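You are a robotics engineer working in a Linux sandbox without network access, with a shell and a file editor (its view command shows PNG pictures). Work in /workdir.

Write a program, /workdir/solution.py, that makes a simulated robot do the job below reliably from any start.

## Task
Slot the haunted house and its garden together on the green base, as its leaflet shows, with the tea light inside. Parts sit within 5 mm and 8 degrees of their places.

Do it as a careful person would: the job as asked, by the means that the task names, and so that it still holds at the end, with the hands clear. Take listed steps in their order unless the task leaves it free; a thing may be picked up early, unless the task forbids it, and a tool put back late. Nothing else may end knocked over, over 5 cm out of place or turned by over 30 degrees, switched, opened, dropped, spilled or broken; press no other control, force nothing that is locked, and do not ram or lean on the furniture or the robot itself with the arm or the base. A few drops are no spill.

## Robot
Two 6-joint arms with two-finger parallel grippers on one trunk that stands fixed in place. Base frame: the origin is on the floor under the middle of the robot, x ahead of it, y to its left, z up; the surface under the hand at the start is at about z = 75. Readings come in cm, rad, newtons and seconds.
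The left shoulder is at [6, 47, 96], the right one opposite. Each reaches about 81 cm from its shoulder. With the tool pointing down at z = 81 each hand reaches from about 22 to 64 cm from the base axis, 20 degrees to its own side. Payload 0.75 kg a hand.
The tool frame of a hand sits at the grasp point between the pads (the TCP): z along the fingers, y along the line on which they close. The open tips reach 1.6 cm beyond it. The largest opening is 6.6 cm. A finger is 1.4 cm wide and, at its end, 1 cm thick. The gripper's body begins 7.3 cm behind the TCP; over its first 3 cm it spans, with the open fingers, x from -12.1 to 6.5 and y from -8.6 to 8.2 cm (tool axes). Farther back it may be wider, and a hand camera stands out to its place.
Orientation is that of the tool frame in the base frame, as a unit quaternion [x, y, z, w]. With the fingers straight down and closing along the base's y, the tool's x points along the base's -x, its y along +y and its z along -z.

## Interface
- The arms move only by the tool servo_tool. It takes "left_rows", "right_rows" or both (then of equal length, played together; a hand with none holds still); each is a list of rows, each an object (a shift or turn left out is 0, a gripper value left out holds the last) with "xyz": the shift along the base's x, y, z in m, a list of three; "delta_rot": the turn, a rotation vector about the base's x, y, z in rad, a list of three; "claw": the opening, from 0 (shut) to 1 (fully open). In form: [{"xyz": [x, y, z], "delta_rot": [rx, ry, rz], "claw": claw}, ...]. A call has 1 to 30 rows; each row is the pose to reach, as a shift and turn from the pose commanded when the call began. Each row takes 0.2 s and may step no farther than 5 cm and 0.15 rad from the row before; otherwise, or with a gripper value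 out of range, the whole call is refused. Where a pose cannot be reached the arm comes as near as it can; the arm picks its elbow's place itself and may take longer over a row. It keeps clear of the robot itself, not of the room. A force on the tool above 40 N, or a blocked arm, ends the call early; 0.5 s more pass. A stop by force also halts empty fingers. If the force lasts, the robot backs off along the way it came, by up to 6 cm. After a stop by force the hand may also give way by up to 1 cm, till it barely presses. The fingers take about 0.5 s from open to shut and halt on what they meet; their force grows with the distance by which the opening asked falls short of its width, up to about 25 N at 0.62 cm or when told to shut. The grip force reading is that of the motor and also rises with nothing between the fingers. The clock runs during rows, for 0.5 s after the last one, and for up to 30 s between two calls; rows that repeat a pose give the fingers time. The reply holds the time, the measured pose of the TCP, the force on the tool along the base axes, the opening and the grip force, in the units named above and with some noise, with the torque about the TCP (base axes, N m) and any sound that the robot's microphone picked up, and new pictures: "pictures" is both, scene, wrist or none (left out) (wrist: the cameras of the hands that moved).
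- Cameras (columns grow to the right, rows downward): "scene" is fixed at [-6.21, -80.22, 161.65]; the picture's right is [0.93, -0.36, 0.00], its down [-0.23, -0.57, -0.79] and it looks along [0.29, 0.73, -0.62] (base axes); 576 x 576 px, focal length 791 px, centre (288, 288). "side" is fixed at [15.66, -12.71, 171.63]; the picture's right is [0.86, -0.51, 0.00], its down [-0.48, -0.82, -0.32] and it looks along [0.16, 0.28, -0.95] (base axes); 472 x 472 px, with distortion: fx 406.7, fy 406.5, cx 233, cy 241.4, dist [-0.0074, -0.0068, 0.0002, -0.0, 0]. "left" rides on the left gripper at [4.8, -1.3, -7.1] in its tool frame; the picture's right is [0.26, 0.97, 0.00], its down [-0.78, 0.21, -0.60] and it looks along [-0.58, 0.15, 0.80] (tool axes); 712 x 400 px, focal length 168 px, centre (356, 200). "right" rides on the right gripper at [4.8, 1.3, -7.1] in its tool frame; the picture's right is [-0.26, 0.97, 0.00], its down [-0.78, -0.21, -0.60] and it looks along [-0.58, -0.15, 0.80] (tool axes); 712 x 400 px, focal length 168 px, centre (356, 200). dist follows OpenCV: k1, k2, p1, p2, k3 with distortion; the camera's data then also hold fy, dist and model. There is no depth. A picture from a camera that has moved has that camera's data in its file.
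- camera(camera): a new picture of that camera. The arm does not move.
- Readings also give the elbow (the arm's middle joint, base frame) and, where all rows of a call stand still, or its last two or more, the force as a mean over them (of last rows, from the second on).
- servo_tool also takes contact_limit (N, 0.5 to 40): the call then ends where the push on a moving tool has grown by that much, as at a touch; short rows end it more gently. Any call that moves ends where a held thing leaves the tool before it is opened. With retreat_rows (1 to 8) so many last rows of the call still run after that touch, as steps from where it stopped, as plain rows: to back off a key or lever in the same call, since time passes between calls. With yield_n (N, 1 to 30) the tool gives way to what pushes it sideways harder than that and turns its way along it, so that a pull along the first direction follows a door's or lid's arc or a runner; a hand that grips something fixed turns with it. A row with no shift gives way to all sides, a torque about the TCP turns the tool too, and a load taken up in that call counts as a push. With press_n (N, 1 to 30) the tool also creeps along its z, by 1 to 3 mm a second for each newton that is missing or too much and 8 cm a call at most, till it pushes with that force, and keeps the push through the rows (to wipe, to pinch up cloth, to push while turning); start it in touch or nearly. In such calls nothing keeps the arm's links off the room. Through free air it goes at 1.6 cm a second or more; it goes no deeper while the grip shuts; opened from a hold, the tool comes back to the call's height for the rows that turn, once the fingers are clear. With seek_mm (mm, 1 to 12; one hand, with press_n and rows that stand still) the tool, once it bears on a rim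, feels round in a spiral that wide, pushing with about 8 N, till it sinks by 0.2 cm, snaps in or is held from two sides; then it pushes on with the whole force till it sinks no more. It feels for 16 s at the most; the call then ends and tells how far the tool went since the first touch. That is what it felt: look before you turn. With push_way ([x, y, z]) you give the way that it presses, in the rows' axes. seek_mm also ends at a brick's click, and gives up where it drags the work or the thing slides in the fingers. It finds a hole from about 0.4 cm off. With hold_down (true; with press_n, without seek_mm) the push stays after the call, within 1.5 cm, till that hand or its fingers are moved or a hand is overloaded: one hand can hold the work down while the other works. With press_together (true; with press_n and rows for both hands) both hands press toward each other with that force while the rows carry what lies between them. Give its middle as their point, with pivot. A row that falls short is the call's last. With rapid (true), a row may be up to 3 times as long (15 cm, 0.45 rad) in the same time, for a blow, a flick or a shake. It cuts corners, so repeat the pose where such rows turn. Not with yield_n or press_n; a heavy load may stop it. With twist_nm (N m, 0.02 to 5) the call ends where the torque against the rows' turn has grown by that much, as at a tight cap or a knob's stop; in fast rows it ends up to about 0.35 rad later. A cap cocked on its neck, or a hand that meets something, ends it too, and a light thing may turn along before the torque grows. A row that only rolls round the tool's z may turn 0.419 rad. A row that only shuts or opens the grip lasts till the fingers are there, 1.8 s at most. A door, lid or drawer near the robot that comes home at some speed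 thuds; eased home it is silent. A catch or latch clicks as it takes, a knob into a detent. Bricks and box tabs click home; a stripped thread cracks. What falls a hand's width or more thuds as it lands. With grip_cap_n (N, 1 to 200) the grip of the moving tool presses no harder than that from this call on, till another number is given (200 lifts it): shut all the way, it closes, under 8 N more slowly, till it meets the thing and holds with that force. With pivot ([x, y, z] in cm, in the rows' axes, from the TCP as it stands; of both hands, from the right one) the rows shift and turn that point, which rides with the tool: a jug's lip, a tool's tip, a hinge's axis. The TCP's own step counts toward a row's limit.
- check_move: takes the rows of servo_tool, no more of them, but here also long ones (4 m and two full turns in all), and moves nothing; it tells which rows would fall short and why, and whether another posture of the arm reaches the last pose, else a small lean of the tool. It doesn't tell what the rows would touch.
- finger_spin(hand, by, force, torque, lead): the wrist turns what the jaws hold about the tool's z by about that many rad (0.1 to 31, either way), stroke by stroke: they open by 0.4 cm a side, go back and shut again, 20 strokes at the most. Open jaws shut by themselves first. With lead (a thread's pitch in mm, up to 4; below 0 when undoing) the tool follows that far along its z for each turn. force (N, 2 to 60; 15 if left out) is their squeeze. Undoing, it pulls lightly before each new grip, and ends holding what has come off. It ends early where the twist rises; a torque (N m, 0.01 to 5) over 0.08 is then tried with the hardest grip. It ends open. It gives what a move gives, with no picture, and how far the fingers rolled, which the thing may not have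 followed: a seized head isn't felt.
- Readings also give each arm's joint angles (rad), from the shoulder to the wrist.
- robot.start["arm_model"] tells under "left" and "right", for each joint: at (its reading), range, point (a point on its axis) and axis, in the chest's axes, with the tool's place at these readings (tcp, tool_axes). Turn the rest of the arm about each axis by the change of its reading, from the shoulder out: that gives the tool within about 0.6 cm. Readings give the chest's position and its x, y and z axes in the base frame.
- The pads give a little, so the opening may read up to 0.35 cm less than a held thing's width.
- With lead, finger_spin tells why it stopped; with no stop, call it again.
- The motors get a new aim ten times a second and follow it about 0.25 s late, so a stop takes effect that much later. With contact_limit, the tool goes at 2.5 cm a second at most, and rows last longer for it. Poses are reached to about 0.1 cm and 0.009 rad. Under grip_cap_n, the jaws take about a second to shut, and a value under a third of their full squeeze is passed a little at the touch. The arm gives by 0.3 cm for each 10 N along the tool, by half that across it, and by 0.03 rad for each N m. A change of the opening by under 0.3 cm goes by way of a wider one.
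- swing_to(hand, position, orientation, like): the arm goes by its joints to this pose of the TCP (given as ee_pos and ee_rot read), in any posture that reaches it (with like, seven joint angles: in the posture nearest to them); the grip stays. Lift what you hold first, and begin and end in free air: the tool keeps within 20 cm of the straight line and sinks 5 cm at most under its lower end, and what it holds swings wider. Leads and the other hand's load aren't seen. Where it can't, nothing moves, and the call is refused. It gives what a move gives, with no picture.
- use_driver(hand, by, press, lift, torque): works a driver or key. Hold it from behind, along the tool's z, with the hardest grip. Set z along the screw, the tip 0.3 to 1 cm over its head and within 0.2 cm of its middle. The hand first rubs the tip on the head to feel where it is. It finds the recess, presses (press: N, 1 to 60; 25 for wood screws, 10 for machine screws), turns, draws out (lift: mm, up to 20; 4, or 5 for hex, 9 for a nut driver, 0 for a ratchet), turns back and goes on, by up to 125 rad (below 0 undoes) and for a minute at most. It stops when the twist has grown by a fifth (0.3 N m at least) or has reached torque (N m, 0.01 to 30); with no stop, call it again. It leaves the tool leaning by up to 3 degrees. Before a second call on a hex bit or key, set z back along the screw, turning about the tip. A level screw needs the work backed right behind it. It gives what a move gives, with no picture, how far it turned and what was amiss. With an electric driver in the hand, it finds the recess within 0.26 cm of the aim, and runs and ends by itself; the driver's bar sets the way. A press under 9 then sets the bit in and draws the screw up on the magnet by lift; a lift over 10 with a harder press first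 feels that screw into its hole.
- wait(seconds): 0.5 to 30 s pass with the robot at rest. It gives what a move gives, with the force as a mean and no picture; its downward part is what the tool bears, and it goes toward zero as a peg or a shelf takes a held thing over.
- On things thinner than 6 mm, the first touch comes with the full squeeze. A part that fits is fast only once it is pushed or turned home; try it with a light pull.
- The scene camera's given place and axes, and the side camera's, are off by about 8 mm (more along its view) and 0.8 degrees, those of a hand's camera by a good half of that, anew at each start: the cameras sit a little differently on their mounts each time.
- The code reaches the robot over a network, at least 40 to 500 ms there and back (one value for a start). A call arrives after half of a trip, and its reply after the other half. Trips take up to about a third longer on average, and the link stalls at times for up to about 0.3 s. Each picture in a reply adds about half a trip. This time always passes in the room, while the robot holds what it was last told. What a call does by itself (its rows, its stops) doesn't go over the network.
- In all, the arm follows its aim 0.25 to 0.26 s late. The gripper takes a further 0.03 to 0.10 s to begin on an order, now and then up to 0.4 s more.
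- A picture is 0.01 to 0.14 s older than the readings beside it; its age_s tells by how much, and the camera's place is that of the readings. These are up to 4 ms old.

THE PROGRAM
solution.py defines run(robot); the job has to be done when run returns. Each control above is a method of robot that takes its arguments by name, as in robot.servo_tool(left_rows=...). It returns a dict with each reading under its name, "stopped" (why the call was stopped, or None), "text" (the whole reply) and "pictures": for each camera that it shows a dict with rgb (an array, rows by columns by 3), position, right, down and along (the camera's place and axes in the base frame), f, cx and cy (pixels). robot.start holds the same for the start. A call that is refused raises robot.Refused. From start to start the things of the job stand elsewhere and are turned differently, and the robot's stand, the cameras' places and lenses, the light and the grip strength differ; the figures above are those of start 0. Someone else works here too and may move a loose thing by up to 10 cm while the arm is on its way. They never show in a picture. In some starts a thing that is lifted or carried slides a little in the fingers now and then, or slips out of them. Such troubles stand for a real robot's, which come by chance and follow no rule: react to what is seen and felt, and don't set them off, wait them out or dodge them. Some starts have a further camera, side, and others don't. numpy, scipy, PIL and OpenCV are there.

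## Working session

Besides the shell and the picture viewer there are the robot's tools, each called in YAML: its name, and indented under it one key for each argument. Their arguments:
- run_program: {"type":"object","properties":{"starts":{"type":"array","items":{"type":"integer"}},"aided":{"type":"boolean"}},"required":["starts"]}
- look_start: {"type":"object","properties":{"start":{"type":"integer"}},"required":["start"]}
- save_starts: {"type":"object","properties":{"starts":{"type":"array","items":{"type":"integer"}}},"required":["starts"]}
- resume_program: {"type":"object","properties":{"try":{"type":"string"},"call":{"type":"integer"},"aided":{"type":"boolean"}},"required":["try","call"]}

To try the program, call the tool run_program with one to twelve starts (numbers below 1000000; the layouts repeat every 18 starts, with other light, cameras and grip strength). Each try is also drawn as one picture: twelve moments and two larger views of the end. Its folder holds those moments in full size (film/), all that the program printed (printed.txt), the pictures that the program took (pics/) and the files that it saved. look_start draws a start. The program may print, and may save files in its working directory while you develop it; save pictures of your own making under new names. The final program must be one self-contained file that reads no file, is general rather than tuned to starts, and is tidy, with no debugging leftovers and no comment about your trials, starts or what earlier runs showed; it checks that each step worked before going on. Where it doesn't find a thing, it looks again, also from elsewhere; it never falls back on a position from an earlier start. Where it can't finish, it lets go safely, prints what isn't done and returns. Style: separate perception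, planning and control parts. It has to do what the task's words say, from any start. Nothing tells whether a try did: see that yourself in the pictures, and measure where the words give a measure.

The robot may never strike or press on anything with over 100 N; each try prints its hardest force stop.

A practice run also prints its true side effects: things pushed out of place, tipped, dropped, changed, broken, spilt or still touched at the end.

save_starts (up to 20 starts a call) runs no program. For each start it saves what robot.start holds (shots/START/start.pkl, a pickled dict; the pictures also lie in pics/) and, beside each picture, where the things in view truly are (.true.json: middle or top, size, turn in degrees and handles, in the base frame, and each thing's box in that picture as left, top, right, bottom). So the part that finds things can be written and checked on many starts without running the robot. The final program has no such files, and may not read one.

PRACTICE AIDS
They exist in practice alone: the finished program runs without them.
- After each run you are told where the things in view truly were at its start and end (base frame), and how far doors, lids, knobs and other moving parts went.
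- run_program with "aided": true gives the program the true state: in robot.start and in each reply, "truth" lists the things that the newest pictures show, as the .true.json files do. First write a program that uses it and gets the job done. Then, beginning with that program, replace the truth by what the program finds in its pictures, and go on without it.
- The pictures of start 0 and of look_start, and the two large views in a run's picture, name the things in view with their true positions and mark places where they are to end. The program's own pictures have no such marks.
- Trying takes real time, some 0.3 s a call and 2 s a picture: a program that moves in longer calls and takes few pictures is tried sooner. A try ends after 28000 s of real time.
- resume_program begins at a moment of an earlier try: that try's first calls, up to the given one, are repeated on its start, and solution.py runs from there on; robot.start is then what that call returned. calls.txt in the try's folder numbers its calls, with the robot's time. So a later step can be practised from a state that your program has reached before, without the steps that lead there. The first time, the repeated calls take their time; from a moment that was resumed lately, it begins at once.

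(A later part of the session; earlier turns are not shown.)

```bash
cd /workdir; ls runs | tail -30; wc -l dev/src/*.py; cat dev/src/m5*.py
```

```text
002_start17
003_start6
004_start13
005_start13
006_start6
007_start6
008_start6
009_start6
010_start6
011_start19
011_start24
012_start6
013_start18
013_start21
013_start23
013_start25
013_start29
013_start34
014_start20
014_start22
014_start26
014_start27
014_start28
014_start30
014_start31
014_start32
014_start33
014_start35
014_start37
014_start42
   185 dev/src/m0_geometry.py
   412 dev/src/m1_models.py
   662 dev/src/m2_perception.py
   472 dev/src/m3_planning.py
   154 dev/src/m4_control.py
   450 dev/src/m5_job.py
  2335 total


# ==================================================================================================
# The job
# ==================================================================================================

LEAFLET_BY_RACK = pose(15.8, 24.1, -BOARD)
PUMPKINS = ("first pumpkin", "second pumpkin")
LOOSE = ("roof", "tea light", *PUMPKINS)
ATTEMPTS = 8

AT_TIPS = pose(*TIP)
GRASP_TOLERANCE = spread((0.2, 0.12, 0.15), (1.5, 3, 1.5))
PLATE_TOLERANCE = spread((0.07, 0.12, 0.22), (1.2, 1.5, 1.0))
ROUND_TOLERANCE = spread((0.08, 0.08, 0.22), (2.5, 2.5, 30))
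HOVER = 0.5


def deviation(name, first, second):
    """The distance in cm and the angle in degrees between two poses of a part, apart from its symmetry."""
    shape = SHAPES[name]
    distance = np.linalg.norm(apply(first, shape.centre) - apply(second, shape.centre))
    if shape.round:
        return distance, angle_between(first[:3, 2], second[:3, 2])
    return distance, min(np.degrees(np.linalg.norm(to_twist(inverse(first @ spin) @ second)[3:]))
                         for spin in spins(name))


class Job:
    """Puts the kit together, part by part, and checks each move in the pictures of both hands."""

    def __init__(self, robot):
        self.world = World(robot.start)
        self.arms = Arms(robot, self.world)
        self.views, self.sightings = [], {}
        self.stations, self.failed = {name: [] for name in SHAPES}, []

    # ---- Looking -----------------------------------------------------------------------------

    def look(self, *sides, focus=None):
        """Takes pictures and updates the world from them, also for what was moved, the part in focus last."""
        world = self.world
        self.views, self.sightings = self.arms.pictures(sides), {name: [] for name in [*SHAPES, *SIDES]}
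        for view in self.views:
            track(world, view, view.side)
        if "base" in world.local:
            self.sightings["base"] = track_base(world, self.views)
        for view in self.views:
            for name in [*world.things(), other(view.side)]:
                if name not in (focus, "base") and world.parent.get(name) not in SIDES:
                    self.sightings[name].append(track(world, view, name))
        for name in ("base", *LOOSE):
            seen = pooled(self.sightings[name])
            if seen.amount > 12 * SHAPES[name].radius and seen.share < 0.33 and world.parent[name] is None:
                find(world, self.views, name, world.centre(name), least=CLEAR)
        if focus:
            self.sightings[focus] = [track(world, view, focus) for view in self.views]

    def confirm(self, name):
        """Whether the newest views show a thing. One that they don't show clearly is sought in them anew."""
        world, sightings = self.world, self.sightings[name]
        if any(sighting.clear for sighting in sightings):
            return True
        least = max([0.45] + [sighting.share for sighting in sightings if sighting])
        guess = world.parent[name], world.local[name]
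        return find(world, self.views, name, world.centre(name), [guess], least) or any(sightings)

    def look_at_load(self, name, *sides):
        """Measures how a part sits in the fingers."""
        self.check_load(name)
        self.look(*sides)
        return measure_grip(self.world, self.views, name)

    def overhead(self, side, x, y, height=104.0):
        """Takes a hand high above a spot, or as near to it as the arm reaches."""
        chain, spot = self.world.chains[side], np.array([x, y, height])
        while (joints := reachable(chain, moved(HAND_DOWN, spot))) is None:
            spot += 0.08 * (chain.forward(parking(chain))[:3, 3] - spot)
        self.go(side, joints, MAX_GAP)

    def survey(self):
        """Finds the boards, the leaflet and the loose parts, and calibrates the arms on the way."""
        world, views = self.world, []
        for spots in (((31, 26), (31, -16)), ((44, 24), (46, -14)), ((38, 12), (36, -28)), ((30, 40), (36, -4))):
            for side, spot in reversed(list(zip(SIDES, spots))):
                self.overhead(side, *spot)
            self.look(*SIDES)
            views += self.views
            for name in BOARDS:
                if name not in world.local:
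                    find(world, views[-4:], name)
            if all(name in world.local for name in BOARDS) and len(views) > 2:
                break
        else:
            raise Setback("the base and the racks were not all found")
        world.put("leaflet", None, world.frame("garden rack") @ LEAFLET_BY_RACK, spread((0.5, 0.5, 0.05), (0.1, 0.3, 0.7)))
        for view in views:
            track(world, view, "leaflet")
        for name in LOOSE:
            find(world, views[-4:], name)
        for name in LOOSE:
            if name not in world.local and not find(world, self.views, name):
                self.search(name)

    def inspect(self, name, spot, closely):
        """Looks at a spot from two sides with a free hand, and searches it or all in view for a thing."""
        world, views = self.world, []
        free = [side for side in SIDES if not world.held(side)]
        distances = (15, 19, 26) if closely and SHAPES[name].radius < 4 else (24, 29)
        for side in sorted(free * 2, key=lambda side: np.linalg.norm(world.chains[side].shoulder - spot)):
            taken = [world.frame(eye(view.side), view)[:3, 3] for view in views]
            if len(views) < 2 and (joints := search_viewpoint(world, side, spot, taken, distances)) is not None:
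                self.go(side, joints, MAX_GAP)
                self.look(side)
                views += self.views
        guesses = [(world.parent[name], world.local[name])] if name in world.local else []
        guesses += [*self.stations[name][-2:], *([RACKED[name]] if name in RACKED else [])]
        return bool(views) and find(world, views, name, spot if closely else None, guesses)

    def search(self, name, last=None):
        """Looks for a thing where it last was, and then all over the bench. Returns whether it is found."""
        world = self.world
        spots = [apply(world.frame(board), (x, y, 0)) for board, x, y in (
            ("base", 12, 2), ("garden rack", -12, 0), ("garden rack", 9, -8), ("garden rack", 12, 12),
            ("garden rack", -8, -10), ("wall rack", 9, -6), ("base", -6, 0), ("wall rack", -9, 0))]
        if last is not None:
            if self.inspect(name, last, True):
                return True
            spots.sort(key=lambda spot: np.linalg.norm((spot - last)[:2]))
        return any(self.inspect(name, spot, False) for spot in spots)

    # ---- Moving ------------------------------------------------------------------------------

    def go(self, side, joints, gap=None):
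        """Takes an arm through free air to these joints; the other arm makes way if it has to."""
        world = self.world
        if joints is None:
            raise Setback("the place is out of reach")
        traveller = Traveller(world, side, gap)
        unhindered = Traveller(world, side, gap, with_other_arm=False).clearance(joints)
        stations = traveller.route(joints) if traveller.clearance(joints) >= min(unhindered, FREE) else None
        if stations is None:
            self.park(other(side))
            stations = Traveller(world, side, gap).route(joints)
        if stations is None or not self.arms.travel(side, stations, gap):
            raise Setback("the arm did not get through")

    def park(self, side):
        stations = Traveller(self.world, side).route(parking(self.world.chains[side]))
        if stations is None or not self.arms.travel(side, stations):
            raise Setback("the arm could not make way")

    def make_room(self, side, tool):
        """Sends the other arm off if it is near a pose that this one is about to take."""
        world, joints = self.world, self.world.chains[side].solve(tool)
        if joints is None:
            raise Setback("the place is out of reach")
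        obstacles = Obstacles(world.supposing(side, joints), other(side))
        if obstacles.clearance(world.true_joints(other(side)), world.gaps[other(side)]) < FREE - 0.5:
            self.park(other(side))

    def withdraw(self, side, least=0.0, slanting=False):
        """Lifts a hand into free air, straight up or slanting away from what is near."""
        world = self.world
        start, traveller = world.frame(side), Traveller(world, side, with_other_arm=False)
        joints = traveller.free_above(start, least, traveller.slant(start) if slanting else 0)
        if joints is not None:
            top = world.chains[side].forward(joints)
            if top[2, 3] - start[2, 3] > 0.2:
                self.arms.line(side, top)

    def in_fingers(self, name):
        world = self.world
        return world.parent[name] in SIDES and world.gaps[world.parent[name]] > max(SHAPES[name].width - 0.9, 0.07)

    def check_load(self, name):
        if not self.in_fingers(name):
            raise Setback("it is not in the fingers")

    # ---- Taking ------------------------------------------------------------------------------

    def take(self, name, transfer):
        """Brings the fingers round a part, shuts them and lifts it clear."""
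        world, arms, side = self.world, self.arms, transfer.side
        source, centre = world.frame(name), world.centre(name)
        planned = transfer.source @ transfer.grip

        def tool():
            if SHAPES[name].round:
                return moved(planned, world.centre(name) - centre)
            return world.frame(name) @ inverse(source) @ planned

        def watch_part():
            if world.parent[name] is None:
                lay(world, name, world.frame(name), 0.2, 2)
            self.look(side, focus=name)
            if not self.confirm(name):
                raise Setback("it is not where it was")
            distance, angle = deviation(name, world.frame(name), source)
            if distance > 1.0 or angle > 14:
                raise Setback("it lies otherwise than it did")

        self.make_room(side, planned)
        self.go(side, Traveller(world, side, opening(name), False).free_above(planned, 2), opening(name))
        watch_part()
        top = apply(world.frame(name), SHAPES[name].corners)[:, 2].max() - apply(tool(), TIP)[2]
        arms.settle(side, moved(tool(), (top + 0.6) * UP), AT_TIPS, 2 * GRASP_TOLERANCE, 3)
        if not arms.line(side, tool(), 0.5, contact_limit=15):
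            raise Setback("the fingers met something")
        if world.parent[name] is None:
            watch_part()
        if arms.settle(side, tool(), AT_TIPS, GRASP_TOLERANCE) > 3:
            raise Setback("the fingers did not get round it")
        self.stations[name].append((world.parent[name], world.local[name]))
        arms.grip(side, 0)
        self.enter_grip(name, side)
        self.check_load(name)
        arms.line(side, moved(world.frame(side), 1.6 * UP), 0.4)
        self.withdraw(side)

    def enter_grip(self, name, side):
        """Notes that the fingers hold a part, which they have drawn into their middle."""
        world = self.world
        world.attach(name, side)
        middle = SHAPES[name].centre if SHAPES[name].round else pinch_frame(world, name)[:3, 3] * [0, 1, 1]
        world.local[name] = moved(world.local[name], [0, -apply(world.local[name], middle)[1], 0])
        world.loosen(name, spread((0.1, 0.04, 0.1), (1.5, 3, 1.5)), pinch_frame(world, name))

    # ---- Putting -----------------------------------------------------------------------------

    def put(self, name, side, place):
        """Carries the held part to a place, lines it up, lowers it in and lets it go."""
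        world, arms = self.world, self.arms
        traveller, clear, slant = Traveller(world, side, with_other_arm=False), place.entry + 1.0, 0

        def tool(height):
            shift = height * UP + max(height - clear, 0) * slant
            return moved(place.frame(world), shift) @ inverse(world.local[name])

        slant = traveller.slant(tool(clear))
        self.make_room(side, tool(0))
        self.go(side, traveller.free_above(tool(clear), 1, slant))
        self.check_load(name)
        self.watch(name, side, [tool(place.entry + HOVER), tool(0)])
        for attempt in range(4):
            self.line_up(name, side, place, tool)
            self.lower(name, side, place, (0.85 if place.final else 0.4) + 0.3 * attempt)
            if self.sits(name, side, place):
                return self.release(name, side, place)
            arms.relax(side)
            arms.line(side, moved(world.frame(side), (clear - self.height(name, place)) * UP), 0.5)
        raise Setback("it does not go in")

    def watch(self, name, side, tools):
        """Brings the other hand's camera to where it sees a held part at the first of these tool poses."""
        world, helper = self.world, other(side)
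        postures = [world.chains[side].solve(tool) for tool in tools]
        if any(joints is None for joints in postures):
            raise Setback("the place is out of reach")
        twins, obstacles = [world.supposing(side, joints) for joints in postures], Obstacles(world, helper)
        for twin in twins:
            obstacles.add_arm(twin, side)
        for joints in best_viewpoints(twins[0], helper, name, obstacles)[:4]:
            stations = Traveller(world, helper, MAX_GAP).route(joints)
            if stations is not None and self.arms.travel(helper, stations, MAX_GAP):
                return
        self.park(helper)

    def height(self, name, place):
        return self.world.frame(name)[2, 3] - place.frame(self.world)[2, 3]

    def line_up(self, name, side, place, tool):
        """Brings the part to just above its entry, by turns of looking and correcting."""
        world, arms, shape, chain = self.world, self.arms, SHAPES[name], self.world.chains[side]
        tolerance = (ROUND_TOLERANCE if shape.round else PLATE_TOLERANCE) * (1 if place.entry else 2)
        board, before = "base" if place.final else place.parent, place.frame(world)
        for attempt in range(5):
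            if not self.look_at_load(name, *([side] if attempt % 2 else [other(side), side])) and attempt > 1:
                raise Setback("it is not seen in the fingers")
            if not self.confirm(board):
                self.search(board, world.centre(board))
            if np.linalg.norm((place.frame(world) - before)[:3, 3]) > 1.5:
                raise Setback("its place has moved")
            if (entering := chain.solve(tool(place.entry))) is None:
                raise Setback("the place is out of reach")
            aim, foot = chain.forward(chain.swung(entering, HOVER)), world.local[name] @ pose(z=shape.foot[1])
            miss = arms.miss(side, aim, foot)
            if np.linalg.norm(miss[:2]) > 0.7 or np.abs(miss / tolerance)[3:].max() > 4:
                arms.settle(side, tool(max(self.height(name, place), place.entry + 1.0)), foot, 3 * tolerance, 2)
            if arms.settle(side, aim, foot, tolerance, 5, place.entry > 0) < 1.5 and np.abs(miss / tolerance).max() < 4:
                return

    def lower(self, name, side, place, push):
        """Lowers the part straight down till it goes no further, aiming `push` cm beyond where it is."""
        for _ in range(3):
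            above = self.height(name, place) - place.entry
            if above < 0.2 or not self.arms.dip(side, above + 0.2, contact_limit=8):
                break
        start, top = self.world.frame(side), self.height(name, place)
        height = aimed = top
        while aimed > -push:
            guided = 1.2 < height < place.entry - 0.7
            aimed = max(height - (min(2.5, height - 0.3) if guided else max(push, 0.85)), -push)
            free = self.arms.line(side, moved(start, (aimed - top) * UP), 0.4, True, contact_limit=5 + 12 * push)
            self.check_load(name)
            before, height = height, self.height(name, place)
            if not free or before - height < 0.12:
                return

    def sits(self, name, side, place):
        """Whether the held part is home. The push may have shifted the base a little."""
        world = self.world
        world.loosen("base", spread((0.05, 0.05, 0.005), (0.01, 0.01, 0.2)))
        self.look_at_load(name, other(side), side)
        distance, angle = deviation(name, world.frame(name), place.frame(world))
        return self.height(name, place) < 0.3 and distance < 0.65 and angle < (14 if SHAPES[name].round else 8)

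    def release(self, name, side, place):
        """Opens the fingers, draws them off and checks that the part stays."""
        world, arms = self.world, self.arms
        board = "base" if place.final else place.parent
        seat = world.within(place.parent, board) @ place.local
        self.stations[name].append((board, seat))
        arms.relax(side)
        arms.grip(side, opening(name, releasing=True))
        world.put(name, board, seat, spread(0.15, 4 if SHAPES[name].round else 2))
        self.withdraw(side, 1.0, slanting=True)
        self.look(other(side), side, focus=name)
        if not self.confirm(name):
            raise Setback("it did not stay where it was put")
        if place.final and self.in_place(name):
            world.put(name, board, seat, SEATED)

    # ---- The steps ---------------------------------------------------------------------------

    def in_place(self, name):
        if name not in self.world.local or self.world.parent[name] in SIDES:
            return False
        distance, angle = deviation(name, self.world.within(name, "base"), STEPS[name])
        return distance < 0.42 and angle < 7

    def advance(self, name, aside=False):
        """Moves a part one leg on: to its place, to where it can be gripped anew, or aside."""
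        world = self.world
        if world.parent[name] not in SIDES:
            transfer = plan_transfer(world, name, self.failed, aside and built_up(world, name))
            if transfer is None:
                raise Setback("no grip was found for it")
            self.failed.append((transfer.side, transfer.grip))
            self.take(name, transfer)
        self.look_at_load(name, world.parent[name])
        transfer = plan_transfer(world, name, (), aside and built_up(world, name))
        if transfer is None:
            raise Setback("no way was found to put it down")
        self.put(name, transfer.side, transfer.place)
        self.failed.clear()

    def recover(self, name):
        """Lifts the hands clear and finds out where a part is. Returns whether that is known."""
        world, last = self.world, None
        held = name in world.local and self.in_fingers(name)
        if name in world.local:
            last = world.centre(name)
            if world.parent[name] in SIDES and not held:
                last[2] = ground(world, last)[0]
                world.forget(name)
        for side in SIDES:
            self.withdraw(side)
        return held or self.search(name, last) or self.search(name)

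    def fit(self, name, unsure=False, aside=False):
        """Takes a part to its place or aside, and starts afresh after a setback. Returns whether it got there."""
        self.failed.clear()
        for _ in range(ATTEMPTS):
            try:
                if (unsure or name not in self.world.local or name in PUMPKINS) and not self.recover(name):
                    print(f"{name}: it was not found")
                    break
                if not self.in_place(name):
                    self.advance(name, aside)
                if aside or self.in_place(name):
                    return True
                unsure = False
            except Setback as setback:
                print(f"{name}: {setback}")
                unsure = True
        self.let_go(name)
        return False

    def review(self, names):
        """Looks at the house from several sides. Returns those of the parts that don't show in their places."""
        world, sightings, taken = self.world, {name: [] for name in names}, []
        for side in SIDES * 2:
            joints = search_viewpoint(world, side, apply(world.frame("base"), (0, 0, 5)), taken, (22, 27))
            if joints is not None:
                self.go(side, joints, MAX_GAP)
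                self.look(side)
                taken.append(world.frame(eye(side))[:3, 3])
                for name in names:
                    sightings[name] += self.sightings[name]
        return [name for name in names if name != "tea light" and not any(sightings[name])]

    def pair_pumpkins(self):
        """Gives the left hole to the pumpkin that lies nearer to the left arm."""
        world = self.world
        if all(name in world.local for name in PUMPKINS):
            first, second = (np.linalg.norm(world.centre(name) - world.chains["left"].shoulder) for name in PUMPKINS)
            if second < first:
                world.swap(*PUMPKINS)

    def let_go(self, name):
        """Sets a part that is still held down on a free spot."""
        world, arms = self.world, self.arms
        if name in world.local and (side := world.parent[name]) in SIDES:
            with contextlib.suppress(Setback):
                for place in spare_ground(world, name, most=1)[:1]:
                    spot = moved(world.frame(side), place.frame(world)[:3, 3] - world.frame(name)[:3, 3])
                    self.go(side, Traveller(world, side, with_other_arm=False).free_above(spot, 2))
            lowest = apply(world.frame(name), SHAPES[name].corners)[:, 2].min()
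            arms.line(side, moved(world.frame(side), (TABLE_Z - lowest) * UP), 0.5, contact_limit=8)
            arms.grip(side, opening(name, releasing=True))
            world.attach(name, None)
            self.withdraw(side, 1.0)

    def run(self):
        world, done = self.world, []
        try:
            self.survey()
            self.pair_pumpkins()
            for name in PUMPKINS:
                if name in world.local and hemmed_in(world, name):
                    self.fit(name, aside=True)
            for name in STEPS:
                if NEEDS.get(name) in (None, *done) and self.fit(name):
                    done.append(name)
            for name in self.review(done):
                print(f"{name}: it does not show in its place")
                done.remove(name)
                if NEEDS.get(name) in (None, *done) and self.fit(name, unsure=True):
                    done.append(name)
            for side in SIDES:
                self.park(side)
        except Setback as setback:
            print(setback)
        left = [name for name in STEPS if name not in done]
        print("Not done: " + ", ".join(left) if left else "All parts are in their places.")


def run(robot):
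    Job(robot).run()
```

```bash
cd /workdir; cat dev/src/m0*.py dev/src/m1*.py
```

```text
"""Builds the haunted house kit on its green base, in the order of the leaflet.

The file has five parts: geometry, the models of kit and hands, perception, planning and control,
followed by the job that ties them together. Lengths are in cm, poses are 4 x 4 matrices and a
twist is a shift followed by a rotation vector.
"""

import contextlib
import copy
import functools
import itertools
from dataclasses import dataclass, replace

import cv2
import numpy as np
from scipy.ndimage import gaussian_filter, gaussian_filter1d
from scipy.spatial import cKDTree
from scipy.spatial.transform import Rotation
from scipy.special import ndtr

# ==================================================================================================
# Geometry
# ==================================================================================================

UP = np.array([0.0, 0.0, 1.0])
CROSS = np.cross(np.eye(3), np.eye(3)[:, None]).reshape(3, 9)


def pose(x=0.0, y=0.0, z=0.0, yaw=0.0, pitch=0.0, roll=0.0):
    """A pose from a position and turns about z, the new y and the new x, in degrees."""
    result = np.eye(4)
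    result[:3, 3] = x, y, z
    if yaw or pitch or roll:
        result[:3, :3] = Rotation.from_euler("ZYX", [yaw, pitch, roll], degrees=True).as_matrix()
    return result


def from_twist(twist):
    result = np.eye(4)
    result[:3, :3] = cv2.Rodrigues(np.array(twist[3:], float))[0]
    result[:3, 3] = twist[:3]
    return result


def to_twist(motion):
    return np.r_[motion[:3, 3], Rotation.from_matrix(motion[:3, :3]).as_rotvec()]


def inverse(frame):
    result = np.eye(4)
    result[:3, :3] = frame[:3, :3].T
    result[:3, 3] = -frame[:3, :3].T @ frame[:3, 3]
    return result


def apply(frame, points):
    return np.asarray(points) @ frame[:3, :3].T + frame[:3, 3]


def moved(frame, shift):
    """The pose shifted along the base's axes."""
    result = frame.copy()
    result[:3, 3] += shift
    return result


def skew(vectors):
    """The matrices of the cross product with these vectors."""
    return (vectors @ CROSS).reshape(*np.shape(vectors), 3)


def adjoint(frame):
    """Carries a twist from the frame's own axes and origin to those of its parent."""
    turn = frame[:3, :3]
    return np.block([[turn, skew(frame[:3, 3]) @ turn], [np.zeros((3, 3)), turn]])


def unit(vectors):
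    return vectors / (np.linalg.norm(vectors, axis=-1, keepdims=True) + 1e-12)


def angle_between(first, second):
    """In degrees."""
    return float(np.degrees(np.arccos(np.clip(unit(first) @ unit(second), -1, 1))))


def spread(shift, turn):
    """The six deviations of a pose, from shifts in cm and turns in degrees (one or three each)."""
    return np.r_[np.broadcast_to(shift, 3), np.radians(np.broadcast_to(turn, 3))]


class Solid:
    """A rigid piece made of flat faces, each (corners, material, layer).

    Corners run counterclockwise as seen from outside. A higher layer is painted over a lower one.
    """

    def __init__(self, faces, convex=False):
        loops = [np.asarray(face[0], float) for face in faces]
        self.convex = convex
        self.corners = np.concatenate(loops)
        self.first = np.cumsum([0] + [len(loop) for loop in loops])
        self.material = np.array([face[1] for face in faces])
        self.layer = np.array([face[2] for face in faces])
        self.centre = np.array([loop.mean(0) for loop in loops])
        self.normal = unit(np.array([np.cross(loop, np.roll(loop, -1, 0)).sum(0) for loop in loops]))
        self.offset = (self.normal * self.centre).sum(1)
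        self._sample_edges(loops)

    def _sample_edges(self, loops, pitch=0.25):
        points, steps, owners = [], [], []
        for index, loop in enumerate(loops):
            for start, end in zip(loop, np.roll(loop, -1, 0)):
                count = max(1, round(np.linalg.norm(end - start) / pitch))
                points.append(start + np.outer((np.arange(count) + 0.5) / count, end - start))
                steps.append(np.tile((end - start) / count, (count, 1)))
                owners.append(np.full(count, index))
        self.edge_point, self.edge_step = np.concatenate(points), np.concatenate(steps)
        self.edge_face = np.concatenate(owners)

    def surface(self, pitch, margin=0.0):
        """Points spread over the faces, with the index of the face that shows at each."""
        points, owners = [np.zeros((0, 3))], [np.zeros(0, int)]
        for index, normal in enumerate(self.normal):
            loop = self.corners[self.first[index]:self.first[index + 1]]
            along = unit(loop[1] - loop[0])
            axes = np.array([along, np.cross(normal, along)])
            flat = ((loop - self.centre[index]) @ axes.T).astype(np.float32)
            grid = [np.arange(np.ceil(low / pitch), high / pitch) * pitch
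                    for low, high in zip(flat.min(0), flat.max(0))]
            inside = [spot for spot in itertools.product(*grid)
                      if cv2.pointPolygonTest(flat, tuple(map(float, spot)), True) >= margin]
            if inside:
                points.append(self.centre[index] + np.array(inside) @ axes)
                owners.append(np.full(len(inside), index))
        points, owners = np.concatenate(points), np.concatenate(owners)
        for index in np.flatnonzero(self.layer == DECAL_LAYER):
            loop = self.corners[self.first[index]:self.first[index + 1]]
            inward = np.cross(self.normal[index], np.roll(loop, -1, 0) - loop)
            within = (((points[:, None] - loop) * inward).sum(2) > 0).all(1)
            owners[within & (np.abs(points @ self.normal[index] - self.offset[index]) < 0.01)] = index
        return points, owners

    def distance(self, points):
        """A lower bound of the distance to a convex solid; negative inside it."""
        return (self.normal @ points.T - self.offset[:, None]).max(0)


SIDE_LAYER, CAP_LAYER, DECAL_LAYER = range(3)


def loft(rings, material, caps=None, decals=(), frame=np.eye(4), convex=True):
    """The solid through loops of equal length that run counterclockwise about its direction."""
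    rings = [apply(frame, ring) for ring in rings]
    faces = [([low[k - 1], low[k], high[k], high[k - 1]], material, SIDE_LAYER)
             for low, high in zip(rings, rings[1:]) for k in range(len(low))]
    caps = material if caps is None else caps
    faces += [(rings[0][::-1], caps, CAP_LAYER), (rings[-1], caps, CAP_LAYER)]
    faces += [(apply(frame, loop), paint, DECAL_LAYER) for loop, paint in decals]
    return Solid(faces, convex)


def level(outline, z):
    return np.c_[np.asarray(outline, float), np.full(len(outline), z)]


def rectangle(x0, x1, y0, y1):
    x0, x1 = sorted((x0, x1))
    y0, y1 = sorted((y0, y1))
    return np.array([(x0, y0), (x1, y0), (x1, y1), (x0, y1)], float)


def arc(x, y, radius, start=0.0, end=360.0, count=16):
    angles = np.radians(np.linspace(start, end, count, endpoint=end - start < 360))
    return np.c_[x + radius * np.cos(angles), y + radius * np.sin(angles)]


def box(x0, x1, y0, y1, z0, z1, material, frame=np.eye(4)):
    return loft([level(rectangle(x0, x1, y0, y1), z) for z in (z0, z1)], material, frame=frame)


def lathe(profile, material, count=16):
    """The solid of revolution about z through (radius, height) pairs."""
    swell = 1 / np.cos(np.pi / count / 1.5)
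    return loft([level(arc(0, 0, swell * radius, count=count), z) for radius, z in profile], material)


# ==================================================================================================
# Models of the kit and of the hands
# ==================================================================================================

TABLE_Z = 75.0
SIDES = ("left", "right")

# OPEN stands for whatever the models don't cover, HIDDEN for the robot's own bulk.
(OPEN, HIDDEN, FINGER, GREEN, SAND, SLOT, BURNT, RECESS, PINE, OAK, DOWEL, PURPLE, YELLOW, MOON, ORANGE,
 BARK, BLACK, GREY, WHITE, SLATE, FLAME, STEM, PAPER) = range(23)
COLOURS = np.array([
    (170, 165, 160), (70, 64, 58), (80, 72, 64), (150, 175, 96), (235, 212, 160), (42, 32, 22),
    (95, 65, 45), (84, 63, 49), (235, 192, 140), (190, 150, 102), (160, 128, 90), (145, 86, 134),
    (260, 196, 82), (290, 250, 112), (240, 122, 55), (145, 97, 63), (75, 62, 55), (152, 140, 130),
    (255, 235, 216), (70, 62, 58), (300, 240, 150), (120, 115, 45), (270, 250, 232)], np.float32)

PLY = 0.3
BOARD = 1.5
TAB_DEPTH = 1.0
MOUTH = 0.57
PLATE_AXES = np.array([[0, 0, 1, 0], [1, 0, 0, 0], [0, 1, 0, 0], [0, 0, 0, 1]], float)


@dataclass
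class Shape:
    """What a thing looks like and how it may be held.

    A plate stands in its own y-z plane with its shoulders at z = 0. `pinches` are the (y, z) places
    for the finger tips on its face, and `waists` the (y, z, width) places for a grip on its edges.
    `foot` is the half width and the lowest z of what goes into a slot. `rests` are the ways in which
    it may lie on a level surface, as the turn about its y in degrees. `width` is what the fingers span.
    """

    solids: list
    kind: str = "fixture"
    pinches: tuple = ()
    waists: tuple = ()
    foot: tuple = (0.0, 0.0)
    rests: tuple = (0,)
    width: float = PLY

    @property
    def round(self):
        return self.kind in ("light", "pumpkin")

    def __post_init__(self):
        self.corners = np.concatenate([solid.corners for solid in self.solids])
        self.centre = (self.corners.min(0) + self.corners.max(0)) / 2
        points = np.concatenate([solid.edge_point for solid in self.solids] +
                                [solid.surface(0.5)[0] for solid in self.solids] + [self.corners])
        self.points = points[np.unique(np.round(points / 0.3), axis=0, return_index=True)[1]]
        self.radius = np.linalg.norm(self.corners - self.centre, axis=1).max()

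    def skin(self):
        """Samples of the surface as rows of point, normal, material and area; rare colours count more."""
        pitch, rows = self.radius / (5 if self.round else 11), []
        for solid in self.solids:
            points, faces = solid.surface(pitch, 0.02)
            rows.append(np.c_[points, solid.normal[faces], solid.material[faces],
                              np.full(len(faces), pitch ** 2)])
        rows = np.concatenate(rows)
        for material in np.unique(rows[:, 6]):
            rows[rows[:, 6] == material, 7] /= max(np.mean(rows[:, 6] == material), 0.03) ** 0.35
        return rows[rows[:, 6] != OPEN]


def resting(shape, tip, yaw=0.0):
    """The pose of a shape, tipped over by so many degrees, with its centre over the origin."""
    turn = pose(yaw=yaw, pitch=tip)
    x, y, _ = apply(turn, shape.centre)
    return moved(turn, [-x, -y, -apply(turn, shape.corners)[:, 2].min()])


def mirrored(*pieces):
    """The whole outline from the pieces of its right half, which run from bottom to top."""
    half = np.concatenate([np.asarray(piece, float).reshape(-1, 2) for piece in pieces])
    return np.r_[half, (half * [-1, 1])[::-1][half[::-1, 0] > 1e-6]]


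def tab(half_width, middle=0.0):
    """The outline of a chamfered tab; of one in the middle, only the right half."""
    right = np.array([(half_width - 0.15, -TAB_DEPTH), (half_width, -0.75), (half_width, 0)])
    return np.r_[right[::-1] * [-1, 1], right] + [middle, 0] if middle else right


def window(middle, half_width, bottom, top):
    return np.r_[[(middle - half_width, bottom), (middle + half_width, bottom)],
                 arc(middle, top - half_width, half_width, 0, 180, 7)]


def plywood(outline, paint, decals=(), frame=np.eye(4)):
    """A plate cut from plywood, painted alike on both faces and burnt at the edges."""
    both = [(level(loop, PLY / 2), colour) for loop, colour in decals]
    both += [(level(loop, -PLY / 2)[::-1], colour) for loop, colour in decals]
    return loft([level(outline, z) for z in (-PLY / 2, PLY / 2)], BURNT, paint, both,
                frame @ PLATE_AXES, convex=False)


def plate(outline, paint, decals, pinches, waists):
    lowest = outline[:, 1].min()
    foot = np.abs(outline[outline[:, 1] < lowest + 0.5, 0]).max(), lowest
    return Shape([plywood(outline, paint, decals)], "plate", pinches, waists, foot, (90, 0))


def plates():
    """The flat parts of the kit."""
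    gable = [(5.2, 0), (5.2, 6.2), (4.42, 6.83), (4.19, 6.3), (4.19, 3.1), (3.81, 3.1), (3.81, 6.3),
             (3.58, 6.85), (3.58, 7.51), (0, 10.4)]
    gable_pinches = ((0, 8.2), (1.6, 7.2), (-1.6, 7.2))
    pickets = [[(y + 0.35, 2.1), (y + 0.35, 2.55), (y, 3.0), (y - 0.35, 2.55), (y - 0.35, 2.1)]
               for y in (3.85, 2.75, 1.65, 0.55)]
    both = (-1, 1)
    return {
        "rear wall": plate(
            mirrored(tab(2.2), gable), PURPLE,
            [(window(1.72 * s, 0.82, 2.58, 5.4), YELLOW) for s in both],
            gable_pinches, ((0, -0.55, 4.4),)),
        "door wall": plate(
            mirrored(tab(0.8, 2.4), gable), PURPLE,
            [(window(2.52 * s, 0.62, 2.16, 4.62), YELLOW) for s in both] +
            [(window(0, 1.12, 0.04, 4.05), ORANGE), (arc(0, 7.0, 1.12), YELLOW)],
            gable_pinches, ((2.4, -0.55, 1.6), (-2.4, -0.55, 1.6))),
        "side wall": plate(
            mirrored([(2.78, 0), (3.01, 0.55), (3.01, 3.1), (3.39, 3.1), (3.39, 0.55), (3.62, 0),
                      (4.4, 0), (4.4, 6.6)]), PURPLE,
            [(window(1.1 * s, 0.68, 2.17, 5.05), YELLOW) for s in both], ((0, 4.7),), ()),
        "fence": plate(
            mirrored(tab(2.8), [(4.2, 0)], *pickets), WHITE,
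            [(rectangle(1.1 * k - 0.2, 1.1 * k + 0.2, 0.75, 1.6), OPEN) for k in range(-3, 4)],
            ((0, 1.2), (2.2, 1.7), (-2.2, 1.7)), ((0, -0.5, 5.6),)),
        "moon": plate(
            mirrored(tab(1.0), [(1.5, 0), (0.38, 0.8)], arc(0, 8.8, 2.31, -80.5, 90, 14)), MOON,
            [(mirrored([(1.48, 0), (0.38, 0.8)]), BLACK), (rectangle(-0.38, 0.38, 0.8, 6.5), BLACK)],
            ((0, 8.6),), ((0, 8.8, 4.6),)),
        "forked tree": plate(
            mirrored(tab(1.2), [(1.7, 0), (0.85, 0.8), (0.8, 4.42), (2.0, 6.3), (3.05, 7.25),
                                (2.8, 7.6), (2.1, 7.0), (2.03, 8.25), (2.8, 9.25), (2.55, 9.5),
                                (1.97, 8.95), (1.87, 9.8), (1.32, 9.8), (1.6, 6.85), (0.45, 5.15),
                                (0.19, 4.8), (0.19, 2.2)]), BARK, [],
            ((0, 3.4), (1.75, 6.3), (-1.75, 6.3)), ((0, 3.5, 1.6),)),
        "tall tree": plate(
            mirrored([(0.19, 2.2), (0.19, 0.55), (0.42, 0), (1.7, 0), (0.84, 0.85), (0.7, 5.58),
                      (2.45, 6.7), (2.9, 8.8), (2.38, 8.92), (2.03, 7.05), (0.52, 6.08),
                      (0.1, 10.8)]), BARK, [],
            ((0, 7.4), (0, 9.0), (2.2, 6.8), (-2.2, 6.8)), ((0, 4.6, 1.55),)),
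        "ghost": plate(
            mirrored(tab(1.4), [(2.0, 0), (1.6, 2.22), (2.2, 3.2)], arc(0, 4.2, 1.41, -23, 90, 7)),
            WHITE, [(arc(0, 3.5, 0.3, count=8), BLACK)] +
            [(arc(0.5 * s, 4.45, 0.24, count=8), BLACK) for s in both], ((0, 3.6),), ((0, 4.2, 2.8),)),
        "gate": plate(
            mirrored(tab(1.64), [(2.2, 0)], arc(0, 2.4, 2.21, 0, 90, 7)), ORANGE,
            [(rectangle(0.7 * k - 0.12, 0.7 * k + 0.12, 0.6, top), BLACK)
             for k, top in zip(range(-2, 3), (3.15, 3.65, 3.8, 3.65, 3.15))],
            ((0, 2.9), (0, 3.3)), ((0, 2.0, 4.4),)),
        "gravestone": plate(
            mirrored(tab(0.8), [(1.4, 0)], arc(0, 2.4, 1.41, 0, 90, 6)), GREY,
            [(rectangle(-0.15, 0.15, 1.15, 3.0), BLACK), (rectangle(-0.7, 0.7, 2.15, 2.45), BLACK)],
            ((0, 2.0),), ((0, 2.0, 2.8),)),
        "bat": plate(
            mirrored([(0.19, 0.78), (0.19, 0.35), (0.38, 0), (0.62, 0), (0.68, 1.3), (1.3, 1.68),
                      (1.9, 1.45), (2.25, 2.0), (2.9, 2.02), (2.45, 3.27), (1.5, 3.0), (0.6, 2.48),
                      (0.5, 3.2), (0.2, 2.8)]), BLACK, [],
            ((0, 2.05), (1.25, 1.6), (-1.25, 1.6)), ((0, 0.6, 1.3),)),
    }


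RIDGE = 0.386
CREST = 1.8
EAVES = 4.89


def roof():
    """Two slabs, a keel and a notched crest. The ridge runs along y, with the origin under it."""
    slabs = [loft([level([(0, 0), (6.05, -EAVES), (6.24, -4.656), (0, RIDGE)], z) for z in (-4.6, 4.6)],
                  SLATE, BURNT, frame=pose(yaw=yaw) @ PLATE_AXES) for yaw in (90, -90)]
    keel = loft([level(rectangle(-0.85, 0.85, -y, y), z) for y, z in ((2.4, -1.75), (2.95, -0.7))], DOWEL)
    crest = plywood(mirrored([(3.2, -0.1), (3.2, CREST), (0.42, CREST), (0.19, CREST - 0.55),
                              (0.19, CREST - 1.0)]), ORANGE, frame=pose(z=RIDGE))
    return Shape(slabs + [keel, crest], "roof", ((0, RIDGE + 0.35),))


def tea_light():
    return Shape([lathe([(1.88, 0), (1.88, 1.68)], WHITE, 24),
                  lathe([(0.25, 1.95), (0.42, 2.55), (0.3, 3.15), (0.06, 3.8)], FLAME, 8)],
                 "light", ((0, 1.3), (0, 1.6)), width=3.8)


PEG = 0.8


def pumpkin():
    """The origin is where the peg leaves the body."""
    return Shape([lathe([(0.5, 0), (1.15, 0.3), (1.38, 0.95), (1.32, 1.5), (1.02, 2.05)], ORANGE),
                  lathe([(0.16, -PEG), (0.29, -0.6), (0.29, 0.02)], DOWEL, 8),
                  lathe([(0.2, 2.03), (0.17, 2.8)], STEM, 8)],
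                 "pumpkin", ((0, 1.1),), foot=(0.29, -PEG), rests=(0, 48, 110), width=2.76)


def board(half_x, half_y, paint, sides, decals):
    """A slab with its origin in the middle of its top."""
    outline = rectangle(-half_x, half_x, -half_y, half_y)
    return Shape([loft([level(outline, z) for z in (-BOARD, 0)], sides, paint,
                       [(level(loop, 0), colour) for loop, colour in decals])])


def slot_marks(slots, width):
    """The dark openings of slots, each given as (x, y, half the length of the tab that it takes)."""
    lip = width / 2 - 0.12
    return [(rectangle(x - width / 2, x + width / 2, y - half - lip, y + half + lip), SLOT)
            for x, y, half in slots]


SLOTS = {
    "base": ((6.4, -10.3, 1.0), (6.2, 0, 2.2), (4.3, 10, 1.2), (1.0, -10.3, 1.4), (-0.2, 2.4, 0.8),
             (-0.2, -2.4, 0.8), (-2.8, 10, 0.8), (-7.4, 7.8, 2.8), (-7.4, -7.8, 2.8), (-7.4, 0, 1.64)),
    "wall rack": ((10.5, 0, 2.2), (6.3, 2.4, 0.8), (6.3, -2.4, 0.8), (2.1, 0, 4.4), (-2.1, 0, 4.4),
                  (-6.3, 0, 2.8), (-10.5, 0, 2.8)),
    "garden rack": ((8.8, 0, 1.0), (4.6, 4.2, 1.2), (4.6, -4.4, 1.7), (0.4, 4.2, 1.64), (0.4, -4.0, 1.4),
                    (-3.8, 4.2, 0.8), (-3.8, -3.8, 0.68)),
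}
HOLES = {"base": ((-3.9, 4.2), (-3.9, -5.2)), "wall rack": (), "garden rack": ((-8.6, 3.0), (-8.6, -3.0))}
RECESS_DEPTH = 0.4
LEAFLET_LEAN = 31.0


def fixtures():
    holes = {name: [(arc(x, y, 0.46 if name == "base" else 0.34, count=10), SLOT) for x, y in spots]
             for name, spots in HOLES.items()}
    path = [([(-8.95, -1.9), (-0.33, -0.97), (-0.33, 0.97), (-8.95, 1.9)], SAND)]
    recess = [(arc(3, 0, 2.03, count=24), RECESS)]
    return {
        "base": board(8.97, 13.47, GREEN, SLOT,
                      path + recess + holes["base"] + slot_marks(SLOTS["base"], MOUTH)),
        "wall rack": board(12.55, 6.0, OAK, DOWEL, slot_marks(SLOTS["wall rack"], 0.36)),
        "garden rack": board(10.8, 8.0, PINE, DOWEL,
                             holes["garden rack"] + slot_marks(SLOTS["garden rack"], 0.36)),
        "leaflet": Shape([box(0, 0.3, -21.4, 21.4, 0, 31.2, PAPER, pose(pitch=LEAFLET_LEAN))]),
    }


def kit():
    """The shape of every thing by its name."""
    shapes = {**fixtures(), **plates(), "roof": roof(), "tea light": tea_light(), "pumpkin": pumpkin()}
    for name in ("side wall", "fence", "pumpkin"):
        shapes["first " + name] = shapes["second " + name] = shapes.pop(name)
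    return shapes


SHAPES = kit()

# The rack in which each plate comes, and its place there.
RACKED = {
    "rear wall": ("wall rack", pose(10.5, 0)),
    "door wall": ("wall rack", pose(6.3, 0)),
    "first side wall": ("wall rack", pose(2.1, 0, -TAB_DEPTH)),
    "second side wall": ("wall rack", pose(-2.1, 0, -TAB_DEPTH)),
    "first fence": ("wall rack", pose(-6.3, 0)),
    "second fence": ("wall rack", pose(-10.5, 0)),
    "moon": ("garden rack", pose(8.8, 0)),
    "forked tree": ("garden rack", pose(4.6, 4.2)),
    "tall tree": ("garden rack", pose(4.6, -4.4, -TAB_DEPTH)),
    "gate": ("garden rack", pose(0.4, 4.2)),
    "ghost": ("garden rack", pose(0.4, -4.0)),
    "gravestone": ("garden rack", pose(-3.8, 4.2)),
    "bat": ("garden rack", pose(-3.8, -3.8, -0.9)),
}

# The steps of the leaflet: each part with its place on the base, whose x points to its rear.
STEPS = {
    "tea light": pose(3, 0, -RECESS_DEPTH),
    "door wall": pose(-0.2, 0),
    "rear wall": pose(6.2, 0),
    "first side wall": pose(3, -4, yaw=90),
    "second side wall": pose(3, 4, yaw=90),
    "roof": pose(3, 0, 10.4, yaw=90),
    "bat": pose(3, 0, 10.4 + RIDGE + CREST - 1.78),
    "forked tree": pose(4.3, 10),
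    "tall tree": pose(4.3, 10, yaw=90),
    "gravestone": pose(-2.8, 10),
    "ghost": pose(1.0, -10.3),
    "moon": pose(6.4, -10.3),
    "first pumpkin": pose(-3.9, 4.2),
    "second pumpkin": pose(-3.9, -5.2),
    "gate": pose(-7.4, 0),
    "first fence": pose(-7.4, -7.8),
    "second fence": pose(-7.4, 7.8),
}

# The parts that are set on another part, and those that have to wait for another one.
SUPPORT = {"bat": "roof", "tall tree": "forked tree"}
NEEDS = {**dict(zip(list(STEPS)[1:7], STEPS)), **SUPPORT}

# How far above its place a part first meets what guides it in, if not by the length of a tab.
ENTRY = {"tea light": RECESS_DEPTH, "first side wall": 6.85, "second side wall": 6.85, "roof": 1.8, "bat": 1.78,
         "tall tree": 5.3, "first pumpkin": PEG, "second pumpkin": PEG}

# The hand, in its tool frame. A finger is given by rows of z, its two x and its inner and outer y.
MAX_GAP = 6.6
TIP = np.array([0.35, 0.0, 1.63])
FINGER_TIP = ((-1.5, -1.233, 1.47, 0.3, 1.5), (1.63, -0.138, 0.837, 0.0, 0.194))
FINGER_NECK = ((-5.5, -2.8, 3.3, 0.1, 2.75), (-1.5, -1.28, 1.55, 0.25, 1.56))
FINGER_ROOT = ((-7.3, -2.4, 2.6, 0.2, 2.9), (-5.5, -2.8, 3.3, 0.1, 2.75))


def finger(rows, sign, material):
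    return loft([level(rectangle(x0, x1, sign * y0, sign * y1), z) for z, x0, x1, y0, y1 in rows], material)


FINGERS = {sign: (finger(FINGER_TIP, sign, FINGER), finger(FINGER_NECK, sign, HIDDEN),
                  finger(FINGER_ROOT, sign, HIDDEN)) for sign in (-1, 1)}
PALM = (box(-3.6, 3.6, -8.4, 8.4, -10.9, -7.3, HIDDEN),
        box(-12.1, -3.6, -4.5, 4.5, -15.0, -9.5, HIDDEN),
        box(-3.6, 3.6, -3.6, 3.6, -23.0, -10.9, HIDDEN))
CAMERA_HOUSING = {"left": box(3.0, 6.5, -3.2, 0.2, -9.8, -6.9, HIDDEN),
                  "right": box(3.0, 6.5, -0.2, 3.2, -9.8, -6.9, HIDDEN)}
CAMERA_MOUNT = {"left": from_twist([4.8, -1.3, -7.1, -0.5440, -0.4188, 1.2640]),
                "right": from_twist([4.8, 1.3, -7.1, -0.4489, -0.5823, 1.7595])}
FOREARM = box(-3.5, 3.5, -3.5, 3.5, -3.0, 33.0, HIDDEN)
STAND = box(-20.0, 17.7, -62.0, 62.0, 60.0, 83.7, HIDDEN)
ARM_FOOT = (lathe([(10.0, -13.0), (10.0, -7.6), (5.3, -3.4)], HIDDEN), lathe([(5.5, -8.0), (5.0, 4.0)], HIDDEN))


def finger_solids(gap):
    """The pieces of both fingers with their poses in the tool frame."""
    return [(solid, pose(y=sign * gap / 2)) for sign in (-1, 1) for solid in FINGERS[sign]]


def hand_solids(side, gap):
    return finger_solids(gap) + [(solid, np.eye(4)) for solid in (*PALM, CAMERA_HOUSING[side])]


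class Chain:
    """The kinematics of one arm, whose last three axes meet in the wrist."""

    JOINTS = [0, 1, 3, 4, 5, 6]

    def __init__(self, model, chest):
        self.home = np.array(model["at"])[self.JOINTS]
        self.limits = np.array(model["range"])[self.JOINTS]
        self.point = np.array(model["point"])[self.JOINTS] + chest
        self.axis = unit(np.array(model["axis"])[self.JOINTS])
        self.tool = pose(*(np.array(model["tcp"]) + chest))
        self.tool[:3, :3] = Rotation.from_matrix(np.array(model["tool_axes"]).T).as_matrix()
        self.shoulder, self.elbow, self.wrist = self.point[[1, 2, 4]]

    def links(self, joints):
        """How far each link has moved from its pose in the model."""
        motion, result = np.eye(4), []
        for axis, point, angle in zip(self.axis, self.point, joints - self.home):
            turn = from_twist(np.r_[0, 0, 0, axis * angle])
            turn[:3, 3] = point - turn[:3, :3] @ point
            motion = motion @ turn
            result.append(motion)
        return result

    def forward(self, joints):
        return self.links(joints)[-1] @ self.tool

    def twists(self, joints):
        """The twist of the tool, about the base's origin, for a turn of each joint."""
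        links = np.array(self.links(joints))
        axes = np.einsum("jab,jb->ja", links[:, :3, :3], self.axis)
        points = np.einsum("jab,jb->ja", links[:, :3, :3], self.point) + links[:, :3, 3]
        return np.r_[np.cross(points, axes).T, axes.T]

    def swung(self, joints, height):
        """The joints after the shoulder alone has raised the tool by this height."""
        shoulder = self.twists(joints)[:, 1]
        rise = (shoulder[:3] + np.cross(shoulder[3:], self.forward(joints)[:3, 3]))[2]
        return joints + np.eye(6)[1] * height / rise

    def forearm(self, joints):
        """A frame at the elbow whose z points to the wrist."""
        along = unit(self.wrist - self.elbow)
        frame = pose(*self.elbow)
        frame[:3, :3] = np.c_[self.axis[2], np.cross(along, self.axis[2]), along]
        return self.links(joints)[2] @ frame

    def _turn_onto(self, joint, start, end):
        axis = self.axis[joint]
        return np.arctan2(axis @ skew(start) @ end, start @ end - (axis @ start) * (axis @ end))

    def _turn(self, joint, angle):
        return cv2.Rodrigues(self.axis[joint] * angle)[0]

    def _wrapped(self, joint, change):
        return (self.home[joint] + change + np.pi) % (2 * np.pi) - np.pi

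    def solve(self, tool):
        """The joints for a tool pose, elbow up and wrist bent down; None where it is too far."""
        motion = tool @ inverse(self.tool)
        reach = apply(motion, self.wrist) - self.shoulder
        upper, lower = self.elbow - self.shoulder, self.wrist - self.elbow
        cosine = (reach @ reach - upper @ upper - lower @ lower) / (
            2 * np.linalg.norm(upper) * np.linalg.norm(lower))
        if abs(cosine) >= 1:
            return None
        waist = self._turn_onto(0, skew(self.axis[1]) @ UP, reach)
        elbow = np.arccos(cosine) - self._turn_onto(2, upper, lower)
        turn = self._turn(0, waist)
        lift = self._turn_onto(1, upper + self._turn(2, elbow) @ lower, turn.T @ reach)
        rest = (turn @ self._turn(1, lift) @ self._turn(2, elbow)).T @ motion[:3, :3]
        aim = rest @ self.axis[5]
        pitch = np.arccos(np.clip(aim @ self.axis[3], -1, 1)) - self.home[4]
        roll = self._turn_onto(3, self._turn(4, pitch) @ self.axis[5], aim)
        rest = (self._turn(3, roll) @ self._turn(4, pitch)).T @ rest
        spin = self._turn_onto(5, self.axis[4], rest @ self.axis[4])
        changes = waist, lift, elbow, roll, pitch, spin
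        return np.array([self._wrapped(joint, change) for joint, change in enumerate(changes)])
```

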